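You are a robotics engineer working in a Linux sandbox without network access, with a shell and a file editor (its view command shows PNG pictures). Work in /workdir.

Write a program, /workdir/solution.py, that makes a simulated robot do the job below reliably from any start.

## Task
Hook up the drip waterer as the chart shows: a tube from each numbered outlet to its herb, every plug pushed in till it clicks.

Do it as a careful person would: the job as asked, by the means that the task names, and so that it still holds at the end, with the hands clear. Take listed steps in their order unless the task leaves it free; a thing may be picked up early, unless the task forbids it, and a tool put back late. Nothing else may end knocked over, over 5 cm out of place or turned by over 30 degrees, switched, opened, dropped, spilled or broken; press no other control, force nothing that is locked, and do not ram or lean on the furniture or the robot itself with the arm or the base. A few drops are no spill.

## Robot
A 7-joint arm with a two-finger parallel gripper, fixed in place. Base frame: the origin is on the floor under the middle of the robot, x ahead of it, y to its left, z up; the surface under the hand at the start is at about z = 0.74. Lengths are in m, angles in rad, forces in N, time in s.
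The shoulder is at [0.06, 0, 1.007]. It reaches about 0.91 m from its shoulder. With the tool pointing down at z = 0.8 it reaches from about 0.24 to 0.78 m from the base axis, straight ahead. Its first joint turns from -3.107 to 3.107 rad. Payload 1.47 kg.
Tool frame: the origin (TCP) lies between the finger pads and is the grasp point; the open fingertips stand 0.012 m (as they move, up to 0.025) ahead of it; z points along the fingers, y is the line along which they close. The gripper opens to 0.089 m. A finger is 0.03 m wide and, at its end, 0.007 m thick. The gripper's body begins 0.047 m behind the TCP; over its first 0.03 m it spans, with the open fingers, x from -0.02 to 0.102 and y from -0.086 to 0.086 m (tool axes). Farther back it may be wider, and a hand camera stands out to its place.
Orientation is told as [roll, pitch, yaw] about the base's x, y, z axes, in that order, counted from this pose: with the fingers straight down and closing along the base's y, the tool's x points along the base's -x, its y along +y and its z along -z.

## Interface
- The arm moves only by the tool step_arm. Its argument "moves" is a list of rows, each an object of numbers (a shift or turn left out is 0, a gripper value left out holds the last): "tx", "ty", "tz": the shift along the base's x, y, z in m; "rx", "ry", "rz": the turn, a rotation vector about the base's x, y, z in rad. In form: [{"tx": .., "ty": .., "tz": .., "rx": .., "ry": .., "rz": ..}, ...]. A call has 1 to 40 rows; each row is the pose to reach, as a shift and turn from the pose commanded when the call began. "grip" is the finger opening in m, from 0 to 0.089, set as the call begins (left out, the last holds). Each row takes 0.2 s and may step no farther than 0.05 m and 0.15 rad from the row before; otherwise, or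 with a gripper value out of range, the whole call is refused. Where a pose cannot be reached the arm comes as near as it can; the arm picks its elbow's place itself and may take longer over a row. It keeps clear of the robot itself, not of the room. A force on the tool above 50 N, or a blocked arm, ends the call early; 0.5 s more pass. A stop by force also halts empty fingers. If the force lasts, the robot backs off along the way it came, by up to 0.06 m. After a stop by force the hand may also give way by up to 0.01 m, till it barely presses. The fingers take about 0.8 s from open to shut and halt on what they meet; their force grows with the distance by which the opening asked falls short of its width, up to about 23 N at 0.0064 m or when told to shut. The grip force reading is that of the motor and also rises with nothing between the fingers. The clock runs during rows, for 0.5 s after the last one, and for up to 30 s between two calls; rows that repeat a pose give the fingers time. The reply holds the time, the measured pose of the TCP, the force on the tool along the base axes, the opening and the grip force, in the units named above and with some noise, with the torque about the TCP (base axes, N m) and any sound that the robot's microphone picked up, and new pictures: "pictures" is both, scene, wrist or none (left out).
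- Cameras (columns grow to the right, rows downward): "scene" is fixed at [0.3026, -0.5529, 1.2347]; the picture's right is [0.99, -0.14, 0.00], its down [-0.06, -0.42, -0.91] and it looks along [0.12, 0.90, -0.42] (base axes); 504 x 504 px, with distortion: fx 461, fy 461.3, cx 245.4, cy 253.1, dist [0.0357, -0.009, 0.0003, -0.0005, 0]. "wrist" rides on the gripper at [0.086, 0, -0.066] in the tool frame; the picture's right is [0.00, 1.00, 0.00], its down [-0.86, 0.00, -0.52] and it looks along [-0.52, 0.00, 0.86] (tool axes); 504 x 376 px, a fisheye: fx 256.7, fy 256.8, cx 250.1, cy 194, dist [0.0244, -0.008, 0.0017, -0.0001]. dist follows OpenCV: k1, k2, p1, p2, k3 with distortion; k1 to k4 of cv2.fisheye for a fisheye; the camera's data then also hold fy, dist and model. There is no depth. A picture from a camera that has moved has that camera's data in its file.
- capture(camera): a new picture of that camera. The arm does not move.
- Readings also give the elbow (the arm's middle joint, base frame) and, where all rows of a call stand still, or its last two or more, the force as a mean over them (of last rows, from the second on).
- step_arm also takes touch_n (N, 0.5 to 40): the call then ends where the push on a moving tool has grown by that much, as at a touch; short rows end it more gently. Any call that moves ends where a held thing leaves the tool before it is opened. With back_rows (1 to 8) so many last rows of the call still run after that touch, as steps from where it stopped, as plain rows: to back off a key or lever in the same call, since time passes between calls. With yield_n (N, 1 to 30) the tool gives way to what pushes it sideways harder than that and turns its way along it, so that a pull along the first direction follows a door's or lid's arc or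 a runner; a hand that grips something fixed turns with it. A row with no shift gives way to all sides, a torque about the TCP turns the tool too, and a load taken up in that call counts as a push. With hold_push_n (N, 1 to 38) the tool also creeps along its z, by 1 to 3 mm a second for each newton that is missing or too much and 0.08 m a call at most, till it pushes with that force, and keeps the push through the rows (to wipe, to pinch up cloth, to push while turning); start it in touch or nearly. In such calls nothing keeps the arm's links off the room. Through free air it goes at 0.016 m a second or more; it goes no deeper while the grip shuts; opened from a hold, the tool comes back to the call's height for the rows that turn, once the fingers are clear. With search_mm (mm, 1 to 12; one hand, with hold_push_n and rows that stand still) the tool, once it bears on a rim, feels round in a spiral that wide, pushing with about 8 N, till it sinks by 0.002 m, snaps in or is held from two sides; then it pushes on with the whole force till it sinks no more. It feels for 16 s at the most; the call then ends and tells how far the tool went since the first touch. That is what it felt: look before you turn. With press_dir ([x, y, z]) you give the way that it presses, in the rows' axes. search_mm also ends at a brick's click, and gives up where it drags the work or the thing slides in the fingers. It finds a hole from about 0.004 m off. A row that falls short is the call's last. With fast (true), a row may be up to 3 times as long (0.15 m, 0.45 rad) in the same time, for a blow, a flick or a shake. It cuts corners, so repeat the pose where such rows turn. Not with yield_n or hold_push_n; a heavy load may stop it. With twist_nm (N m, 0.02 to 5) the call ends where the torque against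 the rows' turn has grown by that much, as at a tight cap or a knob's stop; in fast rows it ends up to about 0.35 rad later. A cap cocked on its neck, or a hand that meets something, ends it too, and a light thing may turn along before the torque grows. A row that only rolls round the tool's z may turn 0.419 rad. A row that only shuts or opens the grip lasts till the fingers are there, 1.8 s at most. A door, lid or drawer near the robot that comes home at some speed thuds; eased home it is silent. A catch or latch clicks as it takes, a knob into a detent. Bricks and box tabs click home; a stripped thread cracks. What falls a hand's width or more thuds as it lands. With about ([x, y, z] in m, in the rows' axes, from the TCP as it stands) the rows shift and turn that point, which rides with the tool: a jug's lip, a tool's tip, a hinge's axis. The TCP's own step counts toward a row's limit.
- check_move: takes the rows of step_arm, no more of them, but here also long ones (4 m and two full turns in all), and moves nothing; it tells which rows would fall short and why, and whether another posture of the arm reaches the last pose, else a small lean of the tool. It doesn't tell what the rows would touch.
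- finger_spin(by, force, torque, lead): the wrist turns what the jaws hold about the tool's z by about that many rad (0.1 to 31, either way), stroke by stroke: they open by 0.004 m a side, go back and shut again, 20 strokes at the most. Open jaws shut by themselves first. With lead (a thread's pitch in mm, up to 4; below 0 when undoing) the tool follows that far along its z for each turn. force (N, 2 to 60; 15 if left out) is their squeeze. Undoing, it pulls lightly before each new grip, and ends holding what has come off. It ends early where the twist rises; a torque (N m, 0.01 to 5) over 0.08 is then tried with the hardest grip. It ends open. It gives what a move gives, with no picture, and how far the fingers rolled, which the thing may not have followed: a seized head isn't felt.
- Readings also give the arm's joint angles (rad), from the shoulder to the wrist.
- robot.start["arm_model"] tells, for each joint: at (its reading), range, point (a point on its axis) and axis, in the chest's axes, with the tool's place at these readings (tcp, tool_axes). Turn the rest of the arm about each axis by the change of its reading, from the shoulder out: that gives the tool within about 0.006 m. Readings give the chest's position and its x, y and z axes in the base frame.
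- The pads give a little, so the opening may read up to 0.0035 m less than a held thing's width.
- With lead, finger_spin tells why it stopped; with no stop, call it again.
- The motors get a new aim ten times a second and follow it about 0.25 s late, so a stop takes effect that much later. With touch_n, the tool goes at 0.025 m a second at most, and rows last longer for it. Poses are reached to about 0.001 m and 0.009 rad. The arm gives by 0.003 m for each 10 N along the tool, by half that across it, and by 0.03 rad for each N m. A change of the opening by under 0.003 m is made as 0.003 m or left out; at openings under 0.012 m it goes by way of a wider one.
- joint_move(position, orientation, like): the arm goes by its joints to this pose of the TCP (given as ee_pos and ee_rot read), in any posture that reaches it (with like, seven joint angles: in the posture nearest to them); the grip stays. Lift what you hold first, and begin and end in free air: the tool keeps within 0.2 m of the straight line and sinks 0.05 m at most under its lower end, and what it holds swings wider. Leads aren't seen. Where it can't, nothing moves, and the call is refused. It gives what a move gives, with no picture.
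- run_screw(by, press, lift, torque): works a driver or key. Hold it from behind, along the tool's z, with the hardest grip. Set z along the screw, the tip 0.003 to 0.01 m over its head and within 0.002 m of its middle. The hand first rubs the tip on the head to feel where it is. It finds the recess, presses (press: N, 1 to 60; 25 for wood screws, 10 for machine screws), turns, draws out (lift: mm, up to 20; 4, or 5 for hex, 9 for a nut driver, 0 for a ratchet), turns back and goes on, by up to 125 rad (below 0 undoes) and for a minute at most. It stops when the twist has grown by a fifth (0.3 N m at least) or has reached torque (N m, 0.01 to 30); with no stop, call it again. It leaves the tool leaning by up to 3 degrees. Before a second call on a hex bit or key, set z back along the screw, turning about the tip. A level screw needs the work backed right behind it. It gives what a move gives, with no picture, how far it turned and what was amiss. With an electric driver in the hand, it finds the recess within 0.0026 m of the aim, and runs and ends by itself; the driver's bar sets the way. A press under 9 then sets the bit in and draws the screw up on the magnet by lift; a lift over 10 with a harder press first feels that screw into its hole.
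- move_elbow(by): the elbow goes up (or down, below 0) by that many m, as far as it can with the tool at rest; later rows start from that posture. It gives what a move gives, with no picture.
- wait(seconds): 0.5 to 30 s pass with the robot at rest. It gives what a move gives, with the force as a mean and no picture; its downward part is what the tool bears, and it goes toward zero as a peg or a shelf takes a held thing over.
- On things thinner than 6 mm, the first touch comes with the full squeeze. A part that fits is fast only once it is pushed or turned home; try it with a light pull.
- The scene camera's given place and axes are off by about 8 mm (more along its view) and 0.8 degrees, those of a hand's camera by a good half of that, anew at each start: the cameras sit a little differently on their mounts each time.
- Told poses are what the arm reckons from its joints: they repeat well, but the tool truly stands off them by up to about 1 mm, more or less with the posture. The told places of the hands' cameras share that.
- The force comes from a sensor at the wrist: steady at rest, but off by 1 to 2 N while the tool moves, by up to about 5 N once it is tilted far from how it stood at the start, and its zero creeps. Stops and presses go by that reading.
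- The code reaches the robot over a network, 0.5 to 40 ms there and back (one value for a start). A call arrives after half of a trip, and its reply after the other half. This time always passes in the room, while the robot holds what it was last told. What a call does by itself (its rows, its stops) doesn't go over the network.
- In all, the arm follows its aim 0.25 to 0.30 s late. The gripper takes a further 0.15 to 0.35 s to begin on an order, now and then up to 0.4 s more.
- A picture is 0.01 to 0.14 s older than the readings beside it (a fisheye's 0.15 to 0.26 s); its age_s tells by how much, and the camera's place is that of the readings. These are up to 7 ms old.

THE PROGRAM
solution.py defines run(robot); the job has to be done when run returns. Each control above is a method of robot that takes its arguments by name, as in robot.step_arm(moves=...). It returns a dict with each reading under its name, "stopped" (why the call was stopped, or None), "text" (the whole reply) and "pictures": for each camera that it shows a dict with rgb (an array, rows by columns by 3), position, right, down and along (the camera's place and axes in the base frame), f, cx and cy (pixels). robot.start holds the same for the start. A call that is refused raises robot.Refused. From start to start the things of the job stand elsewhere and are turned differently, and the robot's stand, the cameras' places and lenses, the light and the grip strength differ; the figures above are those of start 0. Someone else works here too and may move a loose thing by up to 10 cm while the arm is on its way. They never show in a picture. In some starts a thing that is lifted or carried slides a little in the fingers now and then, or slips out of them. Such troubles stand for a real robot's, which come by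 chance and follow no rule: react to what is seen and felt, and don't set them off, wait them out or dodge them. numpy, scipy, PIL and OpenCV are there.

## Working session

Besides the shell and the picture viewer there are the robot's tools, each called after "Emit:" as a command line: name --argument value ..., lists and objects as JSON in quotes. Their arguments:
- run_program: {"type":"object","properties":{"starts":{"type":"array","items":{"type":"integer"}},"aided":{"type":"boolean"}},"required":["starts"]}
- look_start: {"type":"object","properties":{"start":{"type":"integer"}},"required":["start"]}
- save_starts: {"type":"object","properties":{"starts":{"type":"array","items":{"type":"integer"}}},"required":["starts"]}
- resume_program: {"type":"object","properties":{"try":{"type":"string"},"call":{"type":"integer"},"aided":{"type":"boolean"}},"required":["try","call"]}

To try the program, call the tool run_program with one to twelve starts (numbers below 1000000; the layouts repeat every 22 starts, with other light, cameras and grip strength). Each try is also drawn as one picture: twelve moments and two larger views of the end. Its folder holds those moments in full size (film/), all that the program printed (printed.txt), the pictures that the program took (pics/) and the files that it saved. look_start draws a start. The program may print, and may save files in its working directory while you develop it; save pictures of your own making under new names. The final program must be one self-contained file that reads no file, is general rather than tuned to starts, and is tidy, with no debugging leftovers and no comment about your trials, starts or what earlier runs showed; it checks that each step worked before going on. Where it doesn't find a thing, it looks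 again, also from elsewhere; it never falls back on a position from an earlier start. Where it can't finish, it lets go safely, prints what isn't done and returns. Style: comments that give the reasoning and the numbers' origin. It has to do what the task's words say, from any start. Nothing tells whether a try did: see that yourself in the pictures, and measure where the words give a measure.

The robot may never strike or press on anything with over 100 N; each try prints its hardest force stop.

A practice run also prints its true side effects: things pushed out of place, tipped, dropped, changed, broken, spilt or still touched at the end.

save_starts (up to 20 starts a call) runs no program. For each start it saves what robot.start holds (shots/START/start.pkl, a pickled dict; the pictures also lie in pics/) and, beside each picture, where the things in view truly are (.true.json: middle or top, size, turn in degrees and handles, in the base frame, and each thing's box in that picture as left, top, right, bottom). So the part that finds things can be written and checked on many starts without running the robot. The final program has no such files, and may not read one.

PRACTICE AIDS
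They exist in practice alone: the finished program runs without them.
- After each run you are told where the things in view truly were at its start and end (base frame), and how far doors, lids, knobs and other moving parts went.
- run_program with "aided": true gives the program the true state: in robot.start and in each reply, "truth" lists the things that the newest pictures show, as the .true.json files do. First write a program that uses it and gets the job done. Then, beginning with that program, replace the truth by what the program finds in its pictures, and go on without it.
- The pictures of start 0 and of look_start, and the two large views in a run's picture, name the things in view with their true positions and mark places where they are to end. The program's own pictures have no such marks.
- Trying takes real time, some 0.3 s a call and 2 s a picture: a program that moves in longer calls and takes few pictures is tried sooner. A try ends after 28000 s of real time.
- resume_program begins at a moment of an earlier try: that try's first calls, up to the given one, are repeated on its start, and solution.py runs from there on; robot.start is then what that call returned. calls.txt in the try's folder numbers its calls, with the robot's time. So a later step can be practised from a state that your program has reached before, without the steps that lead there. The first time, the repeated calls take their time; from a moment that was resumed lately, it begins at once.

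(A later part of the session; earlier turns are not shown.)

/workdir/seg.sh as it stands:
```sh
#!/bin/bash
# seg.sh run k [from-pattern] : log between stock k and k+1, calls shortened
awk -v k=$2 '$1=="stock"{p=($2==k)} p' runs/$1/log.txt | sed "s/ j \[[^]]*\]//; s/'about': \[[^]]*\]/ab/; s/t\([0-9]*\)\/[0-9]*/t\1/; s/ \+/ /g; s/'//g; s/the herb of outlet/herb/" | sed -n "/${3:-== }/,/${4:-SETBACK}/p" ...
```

```bash
cd /workdir; wc -l src/*.py; cat src/i_job.py
```

```text
   204 src/a_base.py
   186 src/b_view.py
   203 src/c_plugs.py
   138 src/d_boxes.py
   141 src/e_tubes.py
    63 src/f_chart.py
   245 src/g_grasp.py
   177 src/h_bench.py
   537 src/i_job.py
  1894 total


# ---------------------------------------------------------------- the job

CARRY_Z = TABLE + 0.105     # of a carried plug: over the tubes that arch down from the sockets, and the rims
ROOM = PLUG_GAP / 2 + FINGER
PLUG_WIDTH = (0.013, 0.0162)        # what the opening reads with a plug, and only a plug, between the pads
RESTING = CUBE / 2 + STEM_R + 0.0018    # of a stem on a cube over the hole; the plug tips up a little at the touch


class Job:
    def __init__(self, robot):
        self.arm = Arm(robot)
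        self.bench = Bench(self.arm)

    # -------- choosing

    def hindrance(self, plug, socket):
        """0 for a plug that can be taken as it lies, 1 if it has to be moved first."""
        bench = self.bench
        if plug.hidden or plug.troubles > 2 * in_the_air(plug) or plan_plug_grasp(plug, socket, bench.boxes) is None:
            return 1.0
        if in_the_air(plug):
            return 0.5
        room = Clutter(bench.plugs, plug, 0.06).room(plug.centre, plug.heading)
        return float(np.clip((ROOM + 0.004 - room) / 0.01, 0, 1))

    def choose(self):
        """The next plug and its socket. A tube that has been begun is finished first."""
        bench = self.bench
        for plug, socket in itertools.product(bench.plugs, bench.sockets):
            if not (plug.socket or plug.hidden or socket.plugged) and norm(plug.shoulder - socket.mouth) < 0.017:
                return plug, socket     # it hangs there by its stem
        for plug in bench.plugs:
            if plug.mate.socket and not plug.socket and not bench.partner[plug.mate.socket].plugged:
                return plug, bench.partner[plug.mate.socket]
        spans = {outlet: bench.partner[outlet].mouth - outlet.mouth for outlet in bench.sockets[:5]
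                 if not (outlet.plugged or bench.partner[outlet].plugged)}
        # Long links go first: they have the least slack for finding a way past the loops of others.
        long = [outlet for outlet in spans if norm(spans[outlet]) > 0.22]
        loose = [plug for plug in bench.plugs if not (plug.socket or plug.mate.socket)]
        out = {plug: -bench.row.to_local(plug.tube)[:, 0].mean() for plug in loose}
        options = []
        for outlet in long or spans:
            span, herb = spans[outlet], bench.partner[outlet]
            # Of links to the same side, the one whose outlet is nearest to that side leads; the fuller side is begun.
            alike = [other for other in long or spans if spans[other] @ span > 0]
            if any((other.mouth - outlet.mouth) @ span > 0 for other in alike):
                continue
            # The plugs keep their sides, so that the tube hangs in an open U.
            plugs = sorted((plug for plug in loose if (plug.centre - plug.mate.centre) @ span > 0), key=out.get)
            for rank, plug in enumerate(plugs):
                # The long links take the tubes nearest the boxes, which would else be left under their loops.
                # They take them from the outside in, so that no loop sweeps a loose tube before it.
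                beyond = rank + 1 - len(long)
                cost = max(0.5 * beyond, -0.2 * beyond) if long else norm(plug.centre - herb.mouth)
                cost += 0.7 * self.hindrance(plug, herb) + 0.2 * min(plug.troubles, 6) - 0.3 * len(alike) - norm(span)
                options.append((cost, plug, herb))
        if not options:
            raise Setback('the tubes do not lead where they should')
        return min(options, key=lambda option: option[0])[1:]

    def overhanging(self):
        """A plug that hangs over the table's edge and might draw its loose tube after it."""
        for plug in self.bench.plugs:
            if plug.centre[2] < TABLE - 0.004 and not plug.mate.socket and plug.troubles < 3:
                return plug
        return None

    # -------- taking hold and letting go

    def look_down_at(self, point, pose, pictures=2):
        """Close pictures of a point: one from the side for its height, the last from straight above."""
        aside = 0.08 * ahead(self.bench.row.heading) * (1 if norm((point - SHOULDER)[:2]) < 0.36 else -1)
        camera = at_height(point, max(TABLE + 0.235, point[2] + 0.2))
        return [self.bench.look(camera + shift, pose.heading, max(pose.lean, 10 * DEG), 0.18) for shift in (aside, 0)[-pictures:]]

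    def look_closely(self, plug, pose):
        """Places a plug exactly, and returns the picture from above it."""
        views = self.look_down_at(plug.centre, pose)
        seen, share = fit_plug(views, plug, [other for other in self.bench.plugs if other is not plug and not other.hidden])
        say('close', round(share, 2), ((seen.centre - plug.centre) * 1000).round(1), 'z %.1f turn %.0f pitch %.0f' % ((seen.centre[2] - TABLE) * 1000, wrap(seen.heading - plug.heading) / DEG, seen.pitch / DEG))  #dbg
        if share < 0.55 or norm((seen.centre - plug.centre)[:2]) > 0.012 or abs(wrap(seen.heading - plug.heading)) > 0.4:
            raise Setback('a plug is no longer where it was')
        plug.centre, plug.heading, plug.pitch = seen.centre, seen.heading, seen.pitch
        if not in_the_air(plug) and lies_reversed(views[-1], plug):
            plug.heading, plug.pitch = wrap(plug.heading + np.pi), -plug.pitch
            raise Setback('a plug lies the other way round')
        return views[-1]

    def come_down(self, pose, gap, touch, slack=0.002):
        """Lowers the open fingers round something, if `touch` as far as the table. False if they land on something else."""
        arm, up = self.arm, attitude(pose.heading, 0.0, pose.roll) @ [0, 0, -1]
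        over = pose.shifted(up * 0.03)
        if not (arm.move(over.at_height(max(arm.pos[2], over.pos[2])).within_reach(0.14, 0.65), rest=4, grip=gap)
                and arm.move(over, pose.shifted(up * 0.012), pace=0.025, rest=1)):
            return False
        return self.touch_down(pose, touch, slack)

    def touch_down(self, pose, touch, slack=0.002):
        arm, up = self.arm, attitude(pose.heading, 0.0, pose.roll) @ [0, 0, -1]
        goal = pose.shifted(-up * 0.004 * touch)
        arm.move(goal, pace=0.0015, touch_n=3)
        if (arm.pos - pose.pos) @ up > 0.002:       # the force reading alone may have jumped
            arm.move(goal, pace=0.001, touch_n=3)
        say('touch', ((arm.pos - pose.pos) * 1000).round(1), bool(arm.reply['stopped']))  #dbg
        return (arm.pos - pose.pos) @ up < slack and norm(arm.pos - pose.pos) < 0.008

    def grips(self, least, most):
        """Shuts the fingers; True if what they hold is as wide as given."""
        self.arm.shift([0, 0, 0], grip=0.0)
        say('grip', self.arm.opening)  #dbg
        return least < self.arm.opening < most

    def let_go(self):
        """Opens just enough to clear what was held, and rises."""
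        arm = self.arm
        if arm.opening < PLUG_GAP - 0.003:
            arm.shift([0, 0, 0], grip=PLUG_GAP + 0.001 if arm.opening > 0.009 else TUBE_GAP)
        pose = arm.pose
        if pose.pos[2] < FREE_Z - 0.005:
            clear = pose.shifted(attitude(pose.heading, 0.0, pose.roll) @ [0, 0, -0.03])
            arm.move(clear, clear.at_height(max(FREE_Z, clear.pos[2])).within_reach(), pace=0.03)

    def take(self, plug, socket):
        """Grips a plug for its socket, where it lies if it can, and returns how it sits in the hand."""
        boxes = self.bench.boxes
        view = self.look_closely(plug, plan_plug_grasp(plug, socket, boxes))
        pose, flat = plan_plug_grasp(plug, socket, boxes), lies_flat(plug)
        say('free', free_width(view, plug), flat, pose and 'lean %.0f stretch %.2f' % (pose.lean / DEG, pose.stretch()))  #dbg
        if pose is None or not in_the_air(plug) and free_width(view, plug) < ROOM - 0.001:
            return self.rearrange(plug, socket)
        plug.handled = plug.mate.handled = True
        if not self.come_down(pose, PLUG_GAP, flat, 0.002 if flat else 0.003):
            self.let_go()
            return self.rearrange(plug, socket)
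        if not self.grips(*PLUG_WIDTH):
            raise Setback('a plug could not be gripped where it lay')
        if flat:    # the fingers have just touched the table, which tells its true height
            plug.centre[2], plug.pitch = TABLE + PLUG_R + max(self.arm.pos[2] - pose.pos[2], -0.002), 0.0
        return Hold(self.arm.pose, plug)

    def regrip(self, plug, socket):
        """Changes to the grasp for the socket. The fingers stay round the plug, so that its tube can't spring it away."""
        arm = self.arm
        for _ in range(3):
            pose = plan_plug_grasp(plug, socket, self.bench.boxes)
            if pose is None:
                return None
            arm.shift([0, 0, 0], grip=PLUG_GAP - 0.002)
            if not (arm.move(pose.shifted(UP * 0.004), pace=0.012, touch_n=5) and self.touch_down(pose, True)
                    and self.grips(*PLUG_WIDTH)):
                break
            low, plug.centre[2] = arm.pose, TABLE + PLUG_R + arm.pos[2] - pose.pos[2]
            hold = Hold(low, plug)
            # Lifted, the plug shows clear of its shadow.
            arm.move(low.shifted(UP * 0.02), pace=0.01, rest=2, pictures='wrist')
            if hold.match(self.bench.view()) < 0.1:
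                break
            if -0.0025 < hold.slip < 0.0045:
                return hold
            plug.centre = at_height(plug.centre + hold.slip * ahead(plug.heading), TABLE + PLUG_R)
            arm.move(low.shifted(UP * 0.002), pace=0.004, touch_n=4)
        raise Setback('a plug could not be gripped anew')

    def spot_cost(self, plug, centres, headings, own):
        """How poor a place on the table is for taking a plug up again."""
        bench = self.bench
        centres = np.c_[centres[:, :2], np.full(len(centres), TABLE + PLUG_R)]
        out = centres - SHOULDER
        reach = norm(out[:, :2])
        room = Clutter(bench.plugs, plug, own).room(centres, headings)
        shortfalls = [(0.04 - room) * 15, np.minimum((ROOM + 0.007 - room) * 150, 1.5),
                      (0.085 - np.min([box.distance(centres, from_above=True) for box in bench.boxes], axis=0)) * 25,
                      (0.05 - bench.edge_distance(centres)) * 40, (0.27 - reach) * 30, (reach - 0.72) * 15,
                      (np.abs(wrap(bearing(out) - headings)) - 2.2) * 2]
        if plug.mate.socket:
            shortfalls.append((norm(centres - plug.mate.rear) - 0.52) * 50)
        return np.maximum(shortfalls, 0).sum(0)

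    def clear_spot(self, plug):
        """Cost, shift and turn to a better place. A tube gives way to the side, but springs back lengthwise."""
        shifts = Frame([0, 0, 0], plug.heading).grid(*[np.arange(-0.16, 0.161, 0.01)] * 2, 0.0).reshape(-1, 3)
        turns = np.arctan(shifts @ left_of(plug.heading) / 0.18)
        costs = (self.spot_cost(plug, plug.centre + shifts, plug.heading + turns, 0.3) + 4 * norm(shifts)
                 + 3 * np.abs(shifts @ ahead(plug.heading)) + 0.5 * plug.troubles * (norm(shifts) < 0.025))
        # On its way the hand would push against the tubes that arch down from the sockets.
        arches = [point for other in self.bench.plugs if other.socket for point in other.tube[:Tracer.STEPS // 3]
                  if point[2] > TABLE + 0.015]
        if arches:
            ways = (plug.centre + np.linspace(0.3, 1, 8)[:, None, None] * shifts)[..., :2]
            costs += 50 * np.maximum(0.022 - cKDTree(np.array(arches)[:, :2]).query(ways)[0].min(0), 0)
        best = costs.argmin()
        return costs[best], shifts[best], turns[best]

    def set_down(self, pose, over):
        """Takes what is held over to a pose on the table, `over` metres above it, and lowers it there."""
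        arm = self.arm
        arm.move(arm.pose.at_height(max(arm.pos[2], pose.pos[2] + over)), pace=0.01, touch_n=8)
        lifted = arm.pose
        if not arm.move(pose.at_height(arm.pos[2]), pace=0.02, touch_n=5):      # a tube has caught: ease off
            arm.move(arm.pose.shifted((lifted.pos - arm.pos) * min(0.015 / (norm(lifted.pos - arm.pos) + 1e-6), 1)), pace=0.01)
        # The fingertips stay 0.003 off the table, which is as well as its height is known.
        floor = max(pose.pos[2] + 0.001, TABLE + 0.003 - lowest_tip(arm.axes))
        arm.move(arm.pose.at_height(floor + 0.008), pace=0.01, touch_n=5)
        arm.move(arm.pose.at_height(floor), pace=0.002, touch_n=3)

    def lifts(self, plug, socket):
        """Ways of picking a plug out by its top, each as its cost and the action. Such a grip clears the tubes beside it."""
        bench = self.bench
        if plug.hidden or abs(plug.pitch) > 35 * DEG:
            return
        hemmed_in = min(norm(p.centre - plug.centre) for p in bench.plugs if p is not plug) < 0.024
        clutter = Clutter(bench.plugs, plug, 0.36)
        # With the fingers over only one end of the body, they also miss a tube that lies across its other end.
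        stations = sorted((0.0, 0.018, -0.018), key=lambda along: clutter.overlaid(plug, along))
        # Only with the camera ahead can the hand go on to the grasp for the socket without letting go.
        for turned in (False, True):
            cost, pose = easiest([top_pose(plug, 0.0, wrap(plug.heading + np.pi * turned), lean * DEG, roll * DEG)
                                  for lean in (0, 25) for roll in (0, 12, -12)], bench.boxes)
            cost += 1.5 * turned + 3 * hemmed_in + clutter.overlaid(plug, stations[0]) + 0.5 * self.clear_spot(plug)[0]
            yield cost, functools.partial(self.move_by_top, plug, pose, stations, None if turned else socket)

    def pulls(self, plug):
        """Ways of dragging a plug clear by its tube, each as its cost and the action."""
        bench, tube, mate = self.bench, plug.tube, plug.mate
        clutter, stations = Clutter(bench.plugs, plug, TUBE_LENGTH), np.arange(3, min(len(tube), Tracer.STEPS) - 4)
        onward = bearing(tube[stations + 2] - tube[stations - 2])
        rooms = clutter.room(tube[stations], onward, (-0.012, 0, 0.012)) - FINGER
        costs = (200 * np.maximum(TUBE_GAP / 2 + 0.003 - rooms, 0) + 0.012 * stations
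                 + 9 * ((tube[stations, 2] > TABLE + 0.022) | (bench.edge_distance(tube[stations]) < 0.015)))
        shifts = Frame([0, 0, 0], 0.0).grid(*[np.arange(-0.28, 0.281, 0.02)] * 2, 0.0).reshape(-1, 3)
        for stretch in np.array_split(np.arange(len(stations)), 9):
            best = stretch[costs[stretch].argmin()]
            k, way = stations[best], onward[best]
            cost, pose = easiest([pinch_pose(at_height(tube[k], TABLE + TUBE_R), heading, lean * DEG, 0.0, TABLE + 0.0008)
                                  for heading in (way, wrap(way + np.pi)) for lean in (0, 20, 40)], bench.boxes)
            if cost + costs[best] > 9:
< truncated lines 249-285 >
...pose(plug, along * (0.4 if plan.lean else 1), heading, plan.lean, plan.roll) for along in stations]
        poses = [pose for pose in poses if room_for(HAND, pose, self.bench.boxes) > 0.002]
        # Where the fingers land on two tubes at every station, the pads' friction still holds the plug by its upper flanks.
        for slack, pose in itertools.product((0.002, 0.0055), poses):
            if self.come_down(pose, PLUG_GAP, False, slack):
                break
            arm.shift(UP * 0.02)
        else:
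            raise Setback('a plug could not be picked out')
        if not self.grips(0.009, 0.022):
            raise Setback('a plug could not be picked out')
        held = (plug.centre - arm.pos) @ arm.axes
        _, shift, turn = self.clear_spot(plug)
        say('by top', self.bench.row.axes @ shift, round(turn / DEG))  #dbg
        spot = Pose(at_height(plug.centre + shift, TABLE + PLUG_R), heading + turn, plan.lean)
        self.set_down(spot.shifted(-spot.axes @ held), 0.025)
        if arm.opening < 0.009:
            raise Setback('a plug slipped out of the fingers')
        plug.heading, plug.pitch = wrap(plug.heading + arm.pose.heading - heading), 0.0
        plug.centre = at_height(arm.pos + arm.axes @ held, TABLE + PLUG_R)
        return self.regrip(plug, socket) if socket else None

    def move_by_tube(self, plug, point, pose, gap, shift):
        view = self.look_down_at(point, pose, 1)[0]
        aside = np.arange(-0.009, 0.0091, 0.0005)
        profile = view.sample(view.rubber, Frame(point, pose.heading).grid([-0.005, 0, 0.005], aside, point[2])).mean(0)
        profile = ndimage.uniform_filter1d(profile, 11)
        best = np.argmax(profile - 10 * np.abs(aside))
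        say('by tube', self.bench.row.to_local(point).round(3), self.bench.row.axes @ shift, profile[best], aside[best], gap)  #dbg
        pose = pose.shifted(left_of(pose.heading) * aside[best])
        plug.handled = plug.mate.handled = True
        # If a finger lands on a neighbouring tube, that one is taken along.
        for width in (gap, gap + 0.012, gap + 0.024) if profile[best] > 0.4 else ():
            if self.come_down(pose, width, True):
                if self.grips(0.0025, 0.008 if width == gap else 0.013):
                    return self.set_down(pose.shifted(shift), 0.02)
                break
            self.arm.shift(UP * 0.02)
        raise Setback('a tube could not be gripped')

    # -------- carrying and plugging in

    def carry(self, plug, hold, socket):
        """Lifts the plug and takes it along the row, turning it, so that it comes straight at the socket."""
        arm, bench, row = self.arm, self.bench, self.bench.row
        start, goal = (at_height(p, CARRY_Z) for p in (plug.shoulder - 0.015 * plug.axis, socket.mouth - 0.06 * ahead(socket.heading)))
        (u, v, _), (goal_u, goal_v, _) = row.to_local([start, goal])
        lane = np.clip(u, goal_u - 0.09, goal_u - 0.05)
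        first = hold.pose_for(start, plug.heading, arm.pose.roll)
        last = hold.pose_for(goal, socket.heading, hold.roll)
        yaw = arm.yaw_between(first, last, arm.wrist_turn)
        poses = [arm.pose.shifted(UP * 0.02), first.within_reach()]
        for share in (1 / 3, 2 / 3, 1):
            point = row.to_base([u + (lane - u) * min(2 * share, 1), v + (goal_v - v) * share, CARRY_Z])
            room = min(box.distance(at_height(point, SOCKET_Z)) for box in bench.boxes)
            point -= ahead(row.heading) * max(0.09 - room, 0)
            poses.append(hold.pose_for(point, plug.heading + yaw * share, hold.roll * share).within_reach())
        if not arm.move(*poses, last.within_reach(), pace=0.04, rest=2, touch_n=8, pictures='wrist') or arm.opening < 0.011:
            raise Setback('a tube caught on the way' if arm.opening > 0.011 else 'a plug slipped out of the fingers')

    def lay_down(self, plug, hold):
        """Lays a plug that is still in the hand at the nearest clear place."""
        arm = self.arm
        plug.centre = at_height(arm.pos + arm.axes @ hold.shoulder - ahead(arm.pose.heading) * BODY / 2, TABLE + PLUG_R)
        plug.heading, plug.pitch = arm.pose.heading, 0.0
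        _, shift, turn = self.clear_spot(plug)
        plug.centre, plug.heading = plug.centre + shift, plug.heading + turn
        self.set_down(hold.pose_for(plug.shoulder, plug.heading).within_reach(), CARRY_Z - TABLE)

    def before(self, hold, socket, back, up):
        """The pose that holds the plug's shoulder `back` before the socket's mouth and `up` above it."""
        return hold.pose_for(socket.mouth - back * ahead(socket.heading) + up * UP, socket.heading, hold.roll)

    def offset(self, hold, socket):
        """The shoulder from the socket's mouth: into it, to the left and up."""
        return socket.box.frame.axes @ (self.arm.pos + self.arm.axes @ hold.shoulder - socket.mouth)

    def line_up(self, hold, socket):
        """Goes by pictures of the plug in the hand and of the cubes to bring the stem just before and above its cube."""
        arm, box, view = self.arm, socket.box, self.bench.view()
        if hold.match(view) < 0.1 or not hold.sits_well():
            raise Setback('a plug slid in the fingers')
        # From afar the cubes stand against the shaded box and show weakly; close up they must show clearly.
        frame, contrast = settle_frame([view], box.frame, box.offsets, 0.009, 0.0)
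        say('cube', round(contrast, 2), (box.frame.to_local(frame.origin)[:2] * 1000).round(1))  #dbg
        if contrast < 0.1:
            raise Setback('a box is no longer where it was')
        box.frame = frame
        if not arm.move(self.before(hold, socket, 0.02, 0.023), pace=0.02, rest=2, touch_n=6, pictures='wrist'):
            raise Setback('something is in the way of a socket')
        frame, contrast = settle_frame([self.bench.view()], box.frame, [socket.offset], 0.005, 0.0)
        say('cube', round(contrast, 2), (box.frame.to_local(frame.origin)[:2] * 1000).round(1))  #dbg
        if contrast < 0.2:
            raise Setback('a box is no longer where it was')
        box.frame = frame

    def feel_height(self, hold, socket):
        """Lowers the stem onto the cube. The hole forgives only 0.002 up or down, less than the camera can tell."""
        arm, felt = self.arm, 0.0
        if not arm.move(self.before(hold, socket, 0.007, 0.023), pace=0.004, rest=2, touch_n=4):
            return False
        for _ in range(6):
            rows = int((self.offset(hold, socket)[2] - RESTING + 0.009) / 0.0005)
            if rows < 2 or not arm.shift(-UP * 0.0005 * rows, rows, touch_n=1)['stopped']:
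                break
            # In motion the reading wanders by as much as this light touch, so one far from the expected height is repeated.
            felt, last = self.offset(hold, socket)[2] - RESTING, felt
            say('felt', round(felt * 1000, 1))  #dbg
            if abs(felt) < 0.0025 or abs(felt - last) < 0.0005:
                hold.lower(felt, arm.axes)
                return True
        return False

    def twist(self, hold, socket, advance, rows=8):
        """Two twists to and fro about the plug's axis, while the hand is told to go on by `advance`.

        They are slow, 0.04 rad a row: in quicker ones the arm strays from the axis and shakes the box along.
        """
        swings = np.r_[np.tile(np.r_[1:4, 4:-4:-1, -4:1] / 4, 2), 0, 0]
        self.arm.step([np.r_[advance * min((i + 1) / rows, 1), ahead(socket.heading) * TWIST * swing]
                       for i, swing in enumerate(swings)], about=(self.arm.axes @ hold.shoulder).tolist())

    def twist_with(self, hold, socket, push, tare):
        """Twists under a push along the socket (a pull if below 0), giving way to what presses sideways."""
        way, force = ahead(socket.heading), self.arm.force - tare
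        # The arm gives about 0.0005 per newton along the plug, less than half of that across it.
        self.twist(hold, socket, way * np.clip((push + force @ way) * 0.0005, -0.005, 0.0022)
                   + (force - (force @ way) * way) * 0.0002)
        say('twist', (self.offset(hold, socket) * 1000).round(1), (socket.box.frame.axes @ (self.arm.force - tare)).round(1), self.arm.reply.get('heard'))  #dbg

    def push_home(self, hold, socket):
        """Pushes the plug in with a to-and-fro twist; True at the click, else it is drawn out again.

        Pushed straight, the fit takes about 17 N, and a box may slide at half of that. A twist uses the fit's
        friction up sideways, so that the plug creeps home under about 8 N.
        """
        arm, way = self.arm, ahead(socket.heading)
        # The aim is a little high: a stem that is pressed down turns the plug deeper into the pads, not out of them.
        if not arm.move(*(self.before(hold, socket, back, up) for back, up in ((0.008, 0.017), (0.016, 0.017), (0.016, 0.0006))),
                        pace=0.005, rest=2):
            return False
        tare = arm.force
        self.twist(hold, socket, way * 0.012, 20)
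        say('enter', (self.offset(hold, socket) * 1000).round(1), (socket.box.frame.axes @ (arm.force - tare)).round(1))  #dbg
        for k in range(20):
            self.twist_with(hold, socket, min(7.5 + 0.6 * k, 15), tare)
            if any(word in str(arm.reply.get('heard')) for word in ('snap', 'click')):
                arm.shift(way * ((arm.force - tare) @ way) * 0.0004, rest=1)
                return True
            depth = self.offset(hold, socket)[0]
            if arm.opening < 0.011:
                raise Setback('a plug slipped out of the fingers')
            if k and depth < -0.009:     # a stem that has missed the hole stays that far short
                break
            if depth > 0.007:       # the box is sliding; without a twist, the fit holds well enough to draw it back
                arm.shift(-way * (depth + 0.01), 10, rest=1)
                say('ratchet', (self.offset(hold, socket) * 1000).round(1), (socket.box.frame.axes @ (arm.force - tare)).round(1))  #dbg
                arm.shift(way * ((arm.force - tare) @ way + 4) * 0.0005, 4, rest=2)
        self.draw_out(hold, socket, tare)
        if depth > -0.009:      # the box may have turned under the push, which only a look at the whole bench shows
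            raise Setback(f'a plug did not click into {socket.name}')
        return False

    def draw_out(self, hold, socket, tare):
        """Twists the plug out of the socket and backs off; False if it stays in."""
        arm, way = self.arm, ahead(socket.heading)
        for _ in range(14):
            if not arm.move(arm.pose.shifted(-way * 0.004), pace=0.001, rest=2, touch_n=6 - min((arm.force - tare) @ way, 0)) \
                    or (arm.force - tare) @ way > 3:
                self.twist_with(hold, socket, -9, tare)
            if self.offset(hold, socket)[0] < -0.018:
                return (arm.force - tare) @ way < 4
        return False

    def plug_in(self, hold, socket):
        arm = self.arm
        for _ in range(3):
            self.line_up(hold, socket)
            if self.feel_height(hold, socket) and self.push_home(hold, socket):
                return
            if not self.back_off(hold, socket):
                break
        raise Setback(f'a plug did not find the hole of {socket.name}')

    def back_off(self, hold, socket):
        return self.arm.move(self.before(hold, socket, 0.03, max(self.offset(hold, socket)[2], 0) + 0.004),
                             self.before(hold, socket, 0.06, CARRY_Z - SOCKET_Z), pace=0.01, rest=2, touch_n=8, pictures='wrist')

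    def connect(self, plug, hold, socket):
        arm = self.arm
        hold.roll = insertion_roll(hold, socket, self.bench.boxes)[1]
        try:
            if norm(self.offset(hold, socket)) > 0.02:
                self.carry(plug, hold, socket)
                self.plug_in(hold, socket)
            else:
                # A plug that was left in the socket begins anew, unless it holds against a pull: then it is home.
                arm.shift([0, 0, 0], rest=2)
                if self.draw_out(hold, socket, arm.force):
                    self.back_off(hold, socket)
                    self.plug_in(hold, socket)
                elif arm.opening < 0.011:
                    raise Setback('a plug slipped out of the fingers')
        except Setback:
            # A plug that is stuck half way is left in its socket; the next look finds it there.
            gap = norm(self.offset(hold, socket))
            if gap > 0.018 and arm.opening > 0.011:
                if gap < 0.05:
                    self.back_off(hold, socket)
                self.lay_down(plug, hold)
            else:
                plug.centre = arm.pos + arm.axes @ (hold.shoulder - hold.axis * BODY / 2)
            raise
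        socket.plugged = True
        plug.socket, plug.centre, plug.heading = socket, socket.seated_plug().centre, socket.heading

    def advance(self):
        """Does the one thing that the bench, as just seen, calls for."""
        plug = self.overhanging()
        plug, socket = (plug, None) if plug else self.choose()
        self.arm.unwind()
        self.bench.tried.append(plug.centre.copy())
        say('== next', socket and socket.name, self.bench.row.to_local(plug.centre).round(3), round(wrap(plug.heading - self.bench.row.heading) / DEG), socket and round(self.hindrance(plug, socket), 2))  #dbg
        hold = self.take(plug, socket) if socket and self.hindrance(plug, socket) < 1 else self.rearrange(plug, socket)
        if hold:
            self.connect(plug, hold, socket)

    def work(self):
        """Looks, acts and looks again until a look shows all five tubes in place. Returns what stopped it, if any."""
        bench, setbacks = self.bench, []
        for _ in range(60):
            try:
                if bench.partner:
                    bench.take_stock()
                else:
                    bench.study()
                if not bench.open_links():
                    return None
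                self.advance()
            except (Setback, self.arm.robot.Refused) as setback:
                say('SETBACK', setback)  #dbg
                setbacks.append(setback)
            self.let_go()
            if len(setbacks) == 20:
                return setbacks[-1]
            if len(setbacks) == 8 or _ > 23: return 'dev cap'  #dbg
        return 'the tubes could not be sorted out'


def run(robot):
    job = Job(robot)
    try:
        trouble = job.work()
    except Exception as error:      # whatever it was, the hand must not be left holding or touching anything
        say(__import__('traceback').format_exc())  #dbg
        trouble = repr(error)
        job.let_go()
    if trouble:
        print(f'Stopped: {trouble}.')
        for outlet in job.bench.open_links():
            print(f'Not done: the tube from {outlet.name} to its herb.')
    else:
        print('All five tubes are plugged in as the chart shows.')
```

```bash
cd /workdir; ./seg.sh 038_start50 12 | cut -c1-200 | head -24; ./seg.sh 038_start50 13 | cut -c1-200 | head -24; echo ------; ./seg.sh 038_start49 13 | cut -c1-200 | head -24; grep '^stock' runs/038_start50/log.txt | sed 's/.*boxes//' | tail -8
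```

```text
== next outlet 1 [-0.208 -0.179 0.744] -68 1.0
rearrange 0 [(1.25, 7), (1.77, top), (2.09, 41), (2.18, 45), (2.96, 10), (3.27, topX), (3.76, 29), (5.36, 31)]
 #396 step n20 {grip: 0.089} PIC t1331 [0.2832, 0.1184, 0.8947] F [-1.1, 0.4, -0.4] o 0.0889 
by tube [-0.239 -0.103 0.743] [0.0245 0.0788 0. ] 0.8199 0.002 0.0178
 #397 step n6 {grip: 0.017841028888007045} t1333 [0.2551, 0.1864, 0.8946] F [-1.0, 0.3, -0.7] o 0.0175 
 #398 step n6 t1335 [0.2556, 0.1866, 0.7777] F [-0.9, 0.3, -0.5] o 0.0175 
 #399 step n11 {touch_n: 3} t1338 [0.2553, 0.1874, 0.7653] F [-1.0, 0.7, 0.2] o 0.0175 stopped in row 10: the force on the to
touch [ 0.1 0.8 -0.5] True
 #400 step n1 {grip: 0.0} t1339 [0.2553, 0.1874, 0.7652] F [-0.9, 0.3, -0.4] o 0.0053 
grip 0.0053
 #401 step n3 {touch_n: 8} t1340 [0.2549, 0.1869, 0.7859] F [-0.8, 0.2, -0.9] o 0.0053 
 #402 step n5 {touch_n: 5} t1344 [0.2753, 0.2669, 0.7857] F [-0.7, -0.1, -0.7] o 0.0053 
 #403 step n1 {touch_n: 5} t1345 [0.276, 0.267, 0.7769] F [0.0, 0.0, -0.1] o 0.0053 
 #404 step n5 {touch_n: 3} t1346 [0.2755, 0.2667, 0.7678] F [-0.6, -0.2, -0.4] o 0.0053 
 #405 step n1 {grip: 0.014} t1348 [0.2755, 0.2666, 0.7678] F [-1.1, -0.1, -0.6] o 0.014 
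 #406 step n7 t1350 [0.2766, 0.265, 0.9676] F [4.4, -1.6, -6.5] o 0.0136 
 #407 wait n0 {seconds: 3} t1353 [0.2766, 0.2651, 0.9676] F [4.2, -1.6, -5.9] o 0.0136 
 #408 step n17 {grip: 0.089} PIC t1357 [0.3834, 0.5593, 1.026] F [-1.2, 0.4, -0.5] o 0.0889 
 #409 step n5 {grip: 0.089} PIC t1358 [0.2933, 0.5123, 1.0011] F [-1.2, 0.0, -0.4] o 0.0889 
 #410 step n7 {grip: 0.089} PIC t1360 [0.2392, 0.319, 0.9951] F [-1.2, 0.0, -0.5] o 0.0889 
 #411 step n8 {grip: 0.089} PIC t1363 [0.4392, 0.2501, 1.0312] F [-1.2, 0.3, -0.6] o 0.0889 
 #412 step n8 {grip: 0.089} PIC t1365 [0.4132, 0.0578, 1.0037] F [-1.1, 0.2, -0.5] o 0.0889 
 #413 step n6 {grip: 0.089} PIC t1367 [0.4501, -0.0805, 1.029] F [-1.2, 0.5, -0.4] o 0.0889 
== next outlet 1 [-0.2 -0.109 0.746] -51 1.0
rearrange 0 [(1.01, 6), (1.14, 10), (1.36, top), (1.98, 42), (2.0, 45), (2.87, topX), (5.39, 35)]
 #416 step n22 {grip: 0.089} PIC t1383 [0.2946, 0.1725, 0.8954] F [-1.0, 0.5, -0.5] o 0.0889 
by tube [-0.24 -0.057 0.743] [0.0045 0.0799 0. ] 0.5156 0.001 0.0152
 #417 step n6 {grip: 0.015207232859508158} t1385 [0.2523, 0.2335, 0.8948] F [-0.8, 0.3, -0.7] o 0.015 
 #418 step n6 t1386 [0.2531, 0.2329, 0.7783] F [-0.9, 0.3, -0.4] o 0.015 
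 #419 step n12 {touch_n: 3} t1389 [0.253, 0.233, 0.7653] F [-0.5, 0.8, -0.2] o 0.0147 stopped in row 12: the force on the too
touch [ 0.4 0.2 -0.5] True
 #420 step n1 {grip: 0.0} t1391 [0.2529, 0.233, 0.7653] F [-0.8, 0.3, -0.3] o 0.0053 
grip 0.0053
 #421 step n3 {touch_n: 8} t1392 [0.2529, 0.2328, 0.7854] F [-0.8, 0.0, -0.9] o 0.0053 
 #422 step n4 {touch_n: 5} t1396 [0.2531, 0.3127, 0.7859] F [0.6, -0.9, -0.6] o 0.0053 
 #423 step n1 {touch_n: 5} t1397 [0.2526, 0.3124, 0.7757] F [0.6, -0.6, -0.3] o 0.0053 
 #424 step n4 {touch_n: 3} t1398 [0.2532, 0.3124, 0.7681] F [0.6, -1.1, 0.0] o 0.0053 
 #425 step n1 {grip: 0.014} t1399 [0.2527, 0.3121, 0.7677] F [-0.6, -0.5, -0.4] o 0.014 
 #426 step n8 t1401 [0.2541, 0.3086, 0.9657] F [7.3, -4.4, -9.7] o 0.0136 
 #427 wait n0 {seconds: 3} t1405 [0.2539, 0.3089, 0.9663] F [6.9, -4.4, -9.1] o 0.0136 
 #428 step n19 {grip: 0.089} PIC t1409 [0.3835, 0.5605, 1.0277] F [-0.8, 0.2, -0.7] o 0.0889 
 #429 step n3 {grip: 0.089} PIC t1410 [0.3839, 0.5567, 1.0239] F [-1.0, 0.3, -0.6] o 0.0889 
 #430 step n5 {grip: 0.089} PIC t1412 [0.294, 0.5125, 1.001] F [-1.1, 0.1, -0.6] o 0.0889 
 #431 step n7 {grip: 0.089} PIC t1414 [0.2392, 0.3198, 0.9953] F [-1.0, 0.1, -0.3] o 0.0889 
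 #432 step n8 {grip: 0.089} PIC t1416 [0.4383, 0.2501, 1.0316] F [-0.9, 0.3, -0.6] o 0.0889 
 #433 step n8 {grip: 0.089} PIC t1418 [0.4146, 0.0572, 1.0032] F [-0.7, 0.1, -0.4] o 0.0889 
 #434 step n6 {grip: 0.089} PIC t1420 [0.4494, -0.08, 1.0288] F [-0.8, 0.6, -0.5] o 0.0889 
------
== next outlet 1 [-0.095 -0.304 0.747] -78 1.0
rearrange 0 [(1.2, 16), (1.21, 17), (1.29, 3), (1.57, 46), (2.02, 52), (2.16, top), (2.33, 37), (2.53, 24), (3.15, 44)]
 #440 step n16 {grip: 0.089} PIC t1396 [0.3796, 0.2486, 0.8954] F [-0.6, 0.2, 0.3] o 0.0883 
by tube [-0.131 -0.159 0.743] [-0.0516 0.1629 0. ] 0.4493 -0.0005 0.021
 #441 step n6 {grip: 0.021} t1398 [0.4158, 0.1838, 0.8954] F [-0.6, 0.1, 0.4] o 0.0211 
 #442 step n6 t1400 [0.4149, 0.1847, 0.7775] F [-0.5, 0.2, 0.4] o 0.0211 
 #443 step n11 {touch_n: 3} t1403 [0.4152, 0.1846, 0.7647] F [-0.6, 0.1, 0.5] o 0.0211 stopped in row 11: the force on the to
touch [-0.1 0.5 -1.1] True
 #444 step n1 {grip: 0.0} t1404 [0.4152, 0.1846, 0.7647] F [-0.6, 0.2, 0.4] o 0.0052 
grip 0.0052
 #445 step n3 {touch_n: 8} t1405 [0.4156, 0.1841, 0.786] F [-0.4, 0.5, 0.2] o 0.0052 
 #446 step n9 {touch_n: 5} t1411 [0.3769, 0.2904, 0.7867] F [1.6, -1.8, 0.4] o 0.0052 stopped in row 7: the force on the tool
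 #447 step n2 t1412 [0.3806, 0.2762, 0.786] F [-0.8, -0.1, 0.1] o 0.0052 
 #448 step n1 {touch_n: 5} t1413 [0.3812, 0.2762, 0.7764] F [0.8, -0.5, 0.6] o 0.0052 
 #449 step n5 {touch_n: 3} t1414 [0.3816, 0.2761, 0.7681] F [2.3, -0.1, 1.6] o 0.0052 
 #450 step n1 {grip: 0.014} t1415 [0.3818, 0.276, 0.7681] F [2.8, -0.4, 1.8] o 0.014 
 #451 step n8 t1418 [0.38, 0.2756, 0.9695] F [-1.1, 0.0, 0.4] o 0.014 
 #452 wait n0 {seconds: 3} t1421 [0.3804, 0.2765, 0.9696] F [-0.6, 0.4, 0.4] o 0.014 
 #453 step n11 {grip: 0.089} PIC t1424 [0.4967, -0.0329, 1.029] F [-0.6, 0.5, 0.4] o 0.0888 
 #454 step n6 {grip: 0.089} PIC t1426 [0.401, 0.0979, 1.0031] F [-0.6, 0.3, 0.5] o 0.0888 
 #455 step n7 {grip: 0.089} PIC t1428 [0.4871, 0.2974, 1.0312] F [-0.6, 0.5, 0.4] o 0.0888 
 #456 step n8 {grip: 0.089} PIC t1430 [0.287, 0.3674, 0.995] F [-0.5, 0.3, 0.3] o 0.0888 
 #457 step n7 {grip: 0.089} PIC t1432 [0.344, 0.5608, 1.0022] F [-0.5, 0.3, 0.4] o 0.0888 
 #458 step n5 {grip: 0.089} PIC t1434 [0.3985, 0.5495, 1.0238] F [-0.8, 0.3, 0.7] o 0.0888 
 [[-8, 0], [-1, -318], [18, 235]]
 [[-8, 0], [-1, -318], [19, 235]]
 [[-25, 17], [-2, -318], [19, 235]]
 [[-40, 49], [-15, -297], [20, 235]]
 [[-63, 91], [-39, -263], [18, 235]]
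 [[-63, 91], [-39, -263], [19, 235]]
 [[-63, 91], [-39, -263], [19, 235]]
 [[-62, 91], [-39, -263], [19, 235]]
```

```bash
cd /workdir; sed -n 245,290p src/i_job.py; cat src/a_base.py; python mm.py 038 50:11,12,13,14
```

```text
                      | np.array([strain(pose.shifted(shift)) > 0.9 for shift in shifts]))
            spots = self.spot_cost(plug, chains[:, -1], bearing(chains[:, -1] - chains[:, -2]), TUBE_LENGTH) + 3 * norm(shifts)
            if mate.socket:
                barred |= norm(ends - mate.rear) > TUBE_LENGTH - k * Tracer.STRIDE - 0.02
            else:   # the rest of the tube is pushed along before the hand
                pushed = mate.centre + np.maximum(along, 0)[:, None] * ahead(mate.heading) * 0.7 + shifts * 0.3
                spots += 0.5 * self.spot_cost(mate, pushed, np.full(len(shifts), mate.heading), TUBE_LENGTH)
            spots += 9 * barred
            gap = float(np.clip(2 * rooms[best] - 0.006, TUBE_GAP, PLUG_GAP))
            yield (cost + costs[best] + spots.min() + 0.4,
                   functools.partial(self.move_by_tube, plug, tube[k], pose, gap, shifts[spots.argmin()]))

    def rearrange(self, plug, socket):
        """Moves a plug that can't be taken as it lies to where it can; after repeated failures, by the next best way.

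        Returns how it sits in the hand, if it could be kept there for the socket.
        """
        options = sorted((option for option in [*self.lifts(plug, socket), *self.pulls(plug)] if option[0] < 9), key=lambda o: o[0])
        say('rearrange', plug.troubles, [(round(float(c), 2), 'top' + 'X' * (a.args[3] is None) if len(a.args) == 4 else int(np.argmin(norm(plug.tube - a.args[1])))) for c, a in options])  #dbg
        if not options:
            raise Setback('a plug lies where the hand can reach neither it nor its tube')
        return options[max(plug.troubles - 1, 0) % len(options)][1]()

    def move_by_top(self, plug, plan, stations, socket):
        arm = self.arm
        self.look_closely(plug, plan)
        heading = wrap(plug.heading + np.pi * (np.cos(plan.heading - plug.heading) < 0))
        if TABLE - 0.001 < plug.centre[2] < TABLE + PLUG_R + 0.002:
            plug.centre[2] = TABLE + PLUG_R
        plug.handled = plug.mate.handled = True
        poses = [top_pose(plug, along * (0.4 if plan.lean else 1), heading, plan.lean, plan.roll) for along in stations]
        poses = [pose for pose in poses if room_for(HAND, pose, self.bench.boxes) > 0.002]
        # Where the fingers land on two tubes at every station, the pads' friction still holds the plug by its upper flanks.
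        for slack, pose in itertools.product((0.002, 0.0055), poses):
            if self.come_down(pose, PLUG_GAP, False, slack):
                break
            arm.shift(UP * 0.02)
        else:
            raise Setback('a plug could not be picked out')
        if not self.grips(0.009, 0.022):
            raise Setback('a plug could not be picked out')
        held = (plug.centre - arm.pos) @ arm.axes
        _, shift, turn = self.clear_spot(plug)
        say('by top', self.bench.row.axes @ shift, round(turn / DEG))  #dbg
        spot = Pose(at_height(plug.centre + shift, TABLE + PLUG_R), heading + turn, plan.lean)
        self.set_down(spot.shifted(-spot.axes @ held), 0.025)
import functools
import itertools

import cv2
import numpy as np
from scipy import ndimage
from scipy.optimize import least_squares, linear_sum_assignment
from scipy.spatial import cKDTree
from scipy.spatial.transform import Rotation

TABLE = 0.74
SHOULDER = np.array([0.06, 0.0, 1.007])
UP = np.array([0.0, 0.0, 1.0])
DEG = np.pi / 180
CAMERA_IN_TOOL = np.array([0.086, 0.0, -0.066])
WIDE_OPEN = 0.089
FREE_Z = TABLE + 0.23       # of the TCP: the fingertips then pass 0.03 over the herbs

# Sizes of the kit's parts, which are the same wherever they lie.
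PLUG_R = 0.0075             # the plug's orange body
BODY = 0.025                # its length
STEM = 0.012                # the black stem that goes into a socket
STEM_R = 0.003
COLLAR = 0.010              # the black collar at the tube's end of the body
TUBE_R = 0.00275
TUBE_LENGTH = 0.554         # from collar to collar
SOCKET_Z = TABLE + 0.0617   # the axis of every socket
CUBE = 0.020                # a socket is a hole in a black cube of this size


def ahead(heading):
    return np.array([np.cos(heading), np.sin(heading), 0.0])


def left_of(heading):
    return ahead(heading + np.pi / 2)


def wrap(angle):
    return (angle + np.pi) % (2 * np.pi) - np.pi


def bearing(vector):
    return np.arctan2(vector[..., 1], vector[..., 0])


def norm(vectors):
    return np.linalg.norm(vectors, axis=-1)


def at_height(point, z):
    return np.array([point[0], point[1], z])


# ---------------------------------------------------------------- the arm

FINGERS_DOWN = np.diag([1.0, -1.0, -1.0])


def attitude(heading, lean=0.0, roll=0.0):
    """Tool axes with the camera ahead along `heading`, the hand leaning back and rolled to the right."""
    return Rotation.from_euler('ZXY', [heading, roll, -lean]).as_matrix() @ FINGERS_DOWN


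def tool_axes(reply):
    return Rotation.from_euler('xyz', reply['ee_rot']).as_matrix() @ np.diag([-1.0, 1.0, -1.0])


class Pose:
    def __init__(self, pos, heading, lean=0.0, roll=0.0):
        self.pos, self.heading, self.lean, self.roll = np.array(pos, float), heading, lean, roll

    @property
    def axes(self):
        return attitude(self.heading, self.lean, self.roll)

    def shifted(self, shift):
        return Pose(self.pos + shift, self.heading, self.lean, self.roll)

    def at_height(self, z):
        return Pose(at_height(self.pos, z), self.heading, self.lean, self.roll)

    def wrist_turn(self):
        """About the reading of the last joint, which is 0 with the camera facing away from the base."""
        return wrap(bearing(self.pos - SHOULDER) - self.heading)

    def stretch(self):
        """Shoulder to wrist centre, which sits 0.247 behind the TCP and 0.076 to the side (arm model)."""
        z = self.axes[:, 2]
        out = self.pos - 0.247 * z - SHOULDER
        side = out - z * (out @ z)
        return norm(out - 0.076 * side / norm(side))

    def within_reach(self, least=0.16, most=0.63):
        """The pose, moved toward or away from the base until the arm is neither folded up nor stretched out."""
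        pose, outward = self, 0.005 * ahead(bearing(self.pos - SHOULDER))
        while pose.stretch() > most and norm((pose.pos - SHOULDER)[:2]) > 0.1:
            pose = pose.shifted(-outward)
        while pose.stretch() < least:
            pose = pose.shifted(outward)
        return pose


class Arm:
    def __init__(self, robot):
        self.robot, self.reply = robot, robot.start

    @property
    def pos(self):
        return np.array(self.reply['ee_pos'])

    @property
    def axes(self):
        return tool_axes(self.reply)

    @property
    def pose(self):
        heading, roll, pitch = Rotation.from_matrix(self.axes @ FINGERS_DOWN).as_euler('ZXY')
        return Pose(self.pos, heading, -pitch, roll)

    @property
    def force(self):
        return np.array(self.reply.get('mean force') or self.reply['wrist_force'])

    @property
    def opening(self):
        return self.reply['opening']

    def step(self, rows, **options):
        keys = ('tx', 'ty', 'tz', 'rx', 'ry', 'rz')
        self.reply = self.robot.step_arm(moves=[dict(zip(keys, map(float, row))) for row in rows], **options)
        return self.reply

    def shift(self, shift, rows=1, rest=0, **options):
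        return self.step([np.asarray(shift) * min(i + 1, rows) / rows for i in range(rows + rest)], **options)

    @property
    def wrist_turn(self):
        joint = self.reply['joint angles'][6]
        return joint + wrap(self.pose.wrist_turn() - joint)

    @staticmethod
    def yaw_between(start, goal, turn):
        """The change of heading, taken the way round that keeps the last joint off its stops."""
        swing = wrap(bearing(goal.pos - SHOULDER) - bearing(start.pos - SHOULDER))
        yaw = wrap(goal.heading - start.heading)
        return yaw + 2 * np.pi * np.round((turn + swing - yaw - goal.wrist_turn()) / (2 * np.pi))

    def path(self, goals, pace):
        """Poses along straight lines through the goals, `pace` metres or three times as many radians apart."""
        start, turn, poses = self.pose, self.wrist_turn, []
        for goal in goals:
            change = np.array([self.yaw_between(start, goal, turn), goal.lean - start.lean, goal.roll - start.roll])
            count = int(np.ceil(max(1, norm(goal.pos - start.pos) / pace, np.abs(change).sum() / (3 * pace))))
            poses += [Pose(start.pos + (goal.pos - start.pos) * t, *([start.heading, start.lean, start.roll] + change * t))
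                      for t in np.arange(1, count + 1) / count]
            start, turn = goal, goal.wrist_turn()
        return poses

    def rows_for(self, poses):
        pos, axes = self.pos, self.axes
        return [np.r_[p.pos - pos, Rotation.from_matrix(p.axes @ axes.T).as_rotvec()] for p in poses]

    def move(self, *goals, pace=0.045, rest=0, **options):
        """Goes through the goals in straight lines; True if it got to the last one."""
        poses = self.path(goals, pace)
        while poses:
            part, poses = poses[:20], poses[20:]
            if poses:
                self.step(self.rows_for(part), **{k: v for k, v in options.items() if k != 'pictures'})
            else:
                self.step(self.rows_for(part + part[-1:] * rest), **options)
            if self.reply['stopped'] or norm(self.pos - part[-1].pos) > 0.004:
                return False
        return True

    def travel(self, goal, **options):
        """A move in free air, which keeps above the herbs and swings round the base rather than cutting past it."""
        ends = [self.pose, goal]
        if norm((goal.pos - self.pos)[:2]) < 0.1:
            return self.move(goal, **options)
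        start, end = (p.at_height(max(p.pos[2], FREE_Z)).within_reach() for p in ends)
        near, far = (at_height(p.pos - SHOULDER, 0.0) for p in (start, end))
        swing, yaw = wrap(bearing(far) - bearing(near)), self.yaw_between(start, end, self.wrist_turn)
        vias = [start] * int(self.pos[2] < FREE_Z - 0.005)
        for t in np.linspace(0, 1, int(abs(swing) / 0.35) + 2)[1:-1]:
            pos = SHOULDER + ahead(bearing(near) + swing * t) * (norm(near) + (norm(far) - norm(near)) * t)
            vias.append(Pose(at_height(pos, start.pos[2] + (end.pos[2] - start.pos[2]) * t), start.heading + yaw * t,
                             start.lean + (end.lean - start.lean) * t, start.roll + (end.roll - start.roll) * t).within_reach())
        return self.move(*vias, *[end] * int(goal.pos[2] < FREE_Z), goal, **options)

    def wait(self, seconds):
        self.reply = self.robot.wait(seconds=seconds)

    def unwind(self):
        """Moves near the base wind the first and third joints against each other, until one meets its stop."""
        if abs(self.reply['joint angles'][2]) > 0.6:
            # A move by the joints may sink by 0.05 on its way.
            self.move(self.pose.at_height(max(self.pos[2], FREE_Z + 0.05)).within_reach(0.3, 0.58))
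            like = [float(bearing(self.pos - SHOULDER)), 0.2, 0.0, 1.8, 0.0, 1.3, float(self.wrist_turn)]
            try:
                self.reply = self.robot.joint_move(position=self.reply['ee_pos'], orientation=self.reply['ee_rot'], like=like)
            except self.robot.Refused:
                self.reply = self.robot.move_elbow(by=0.2)
```

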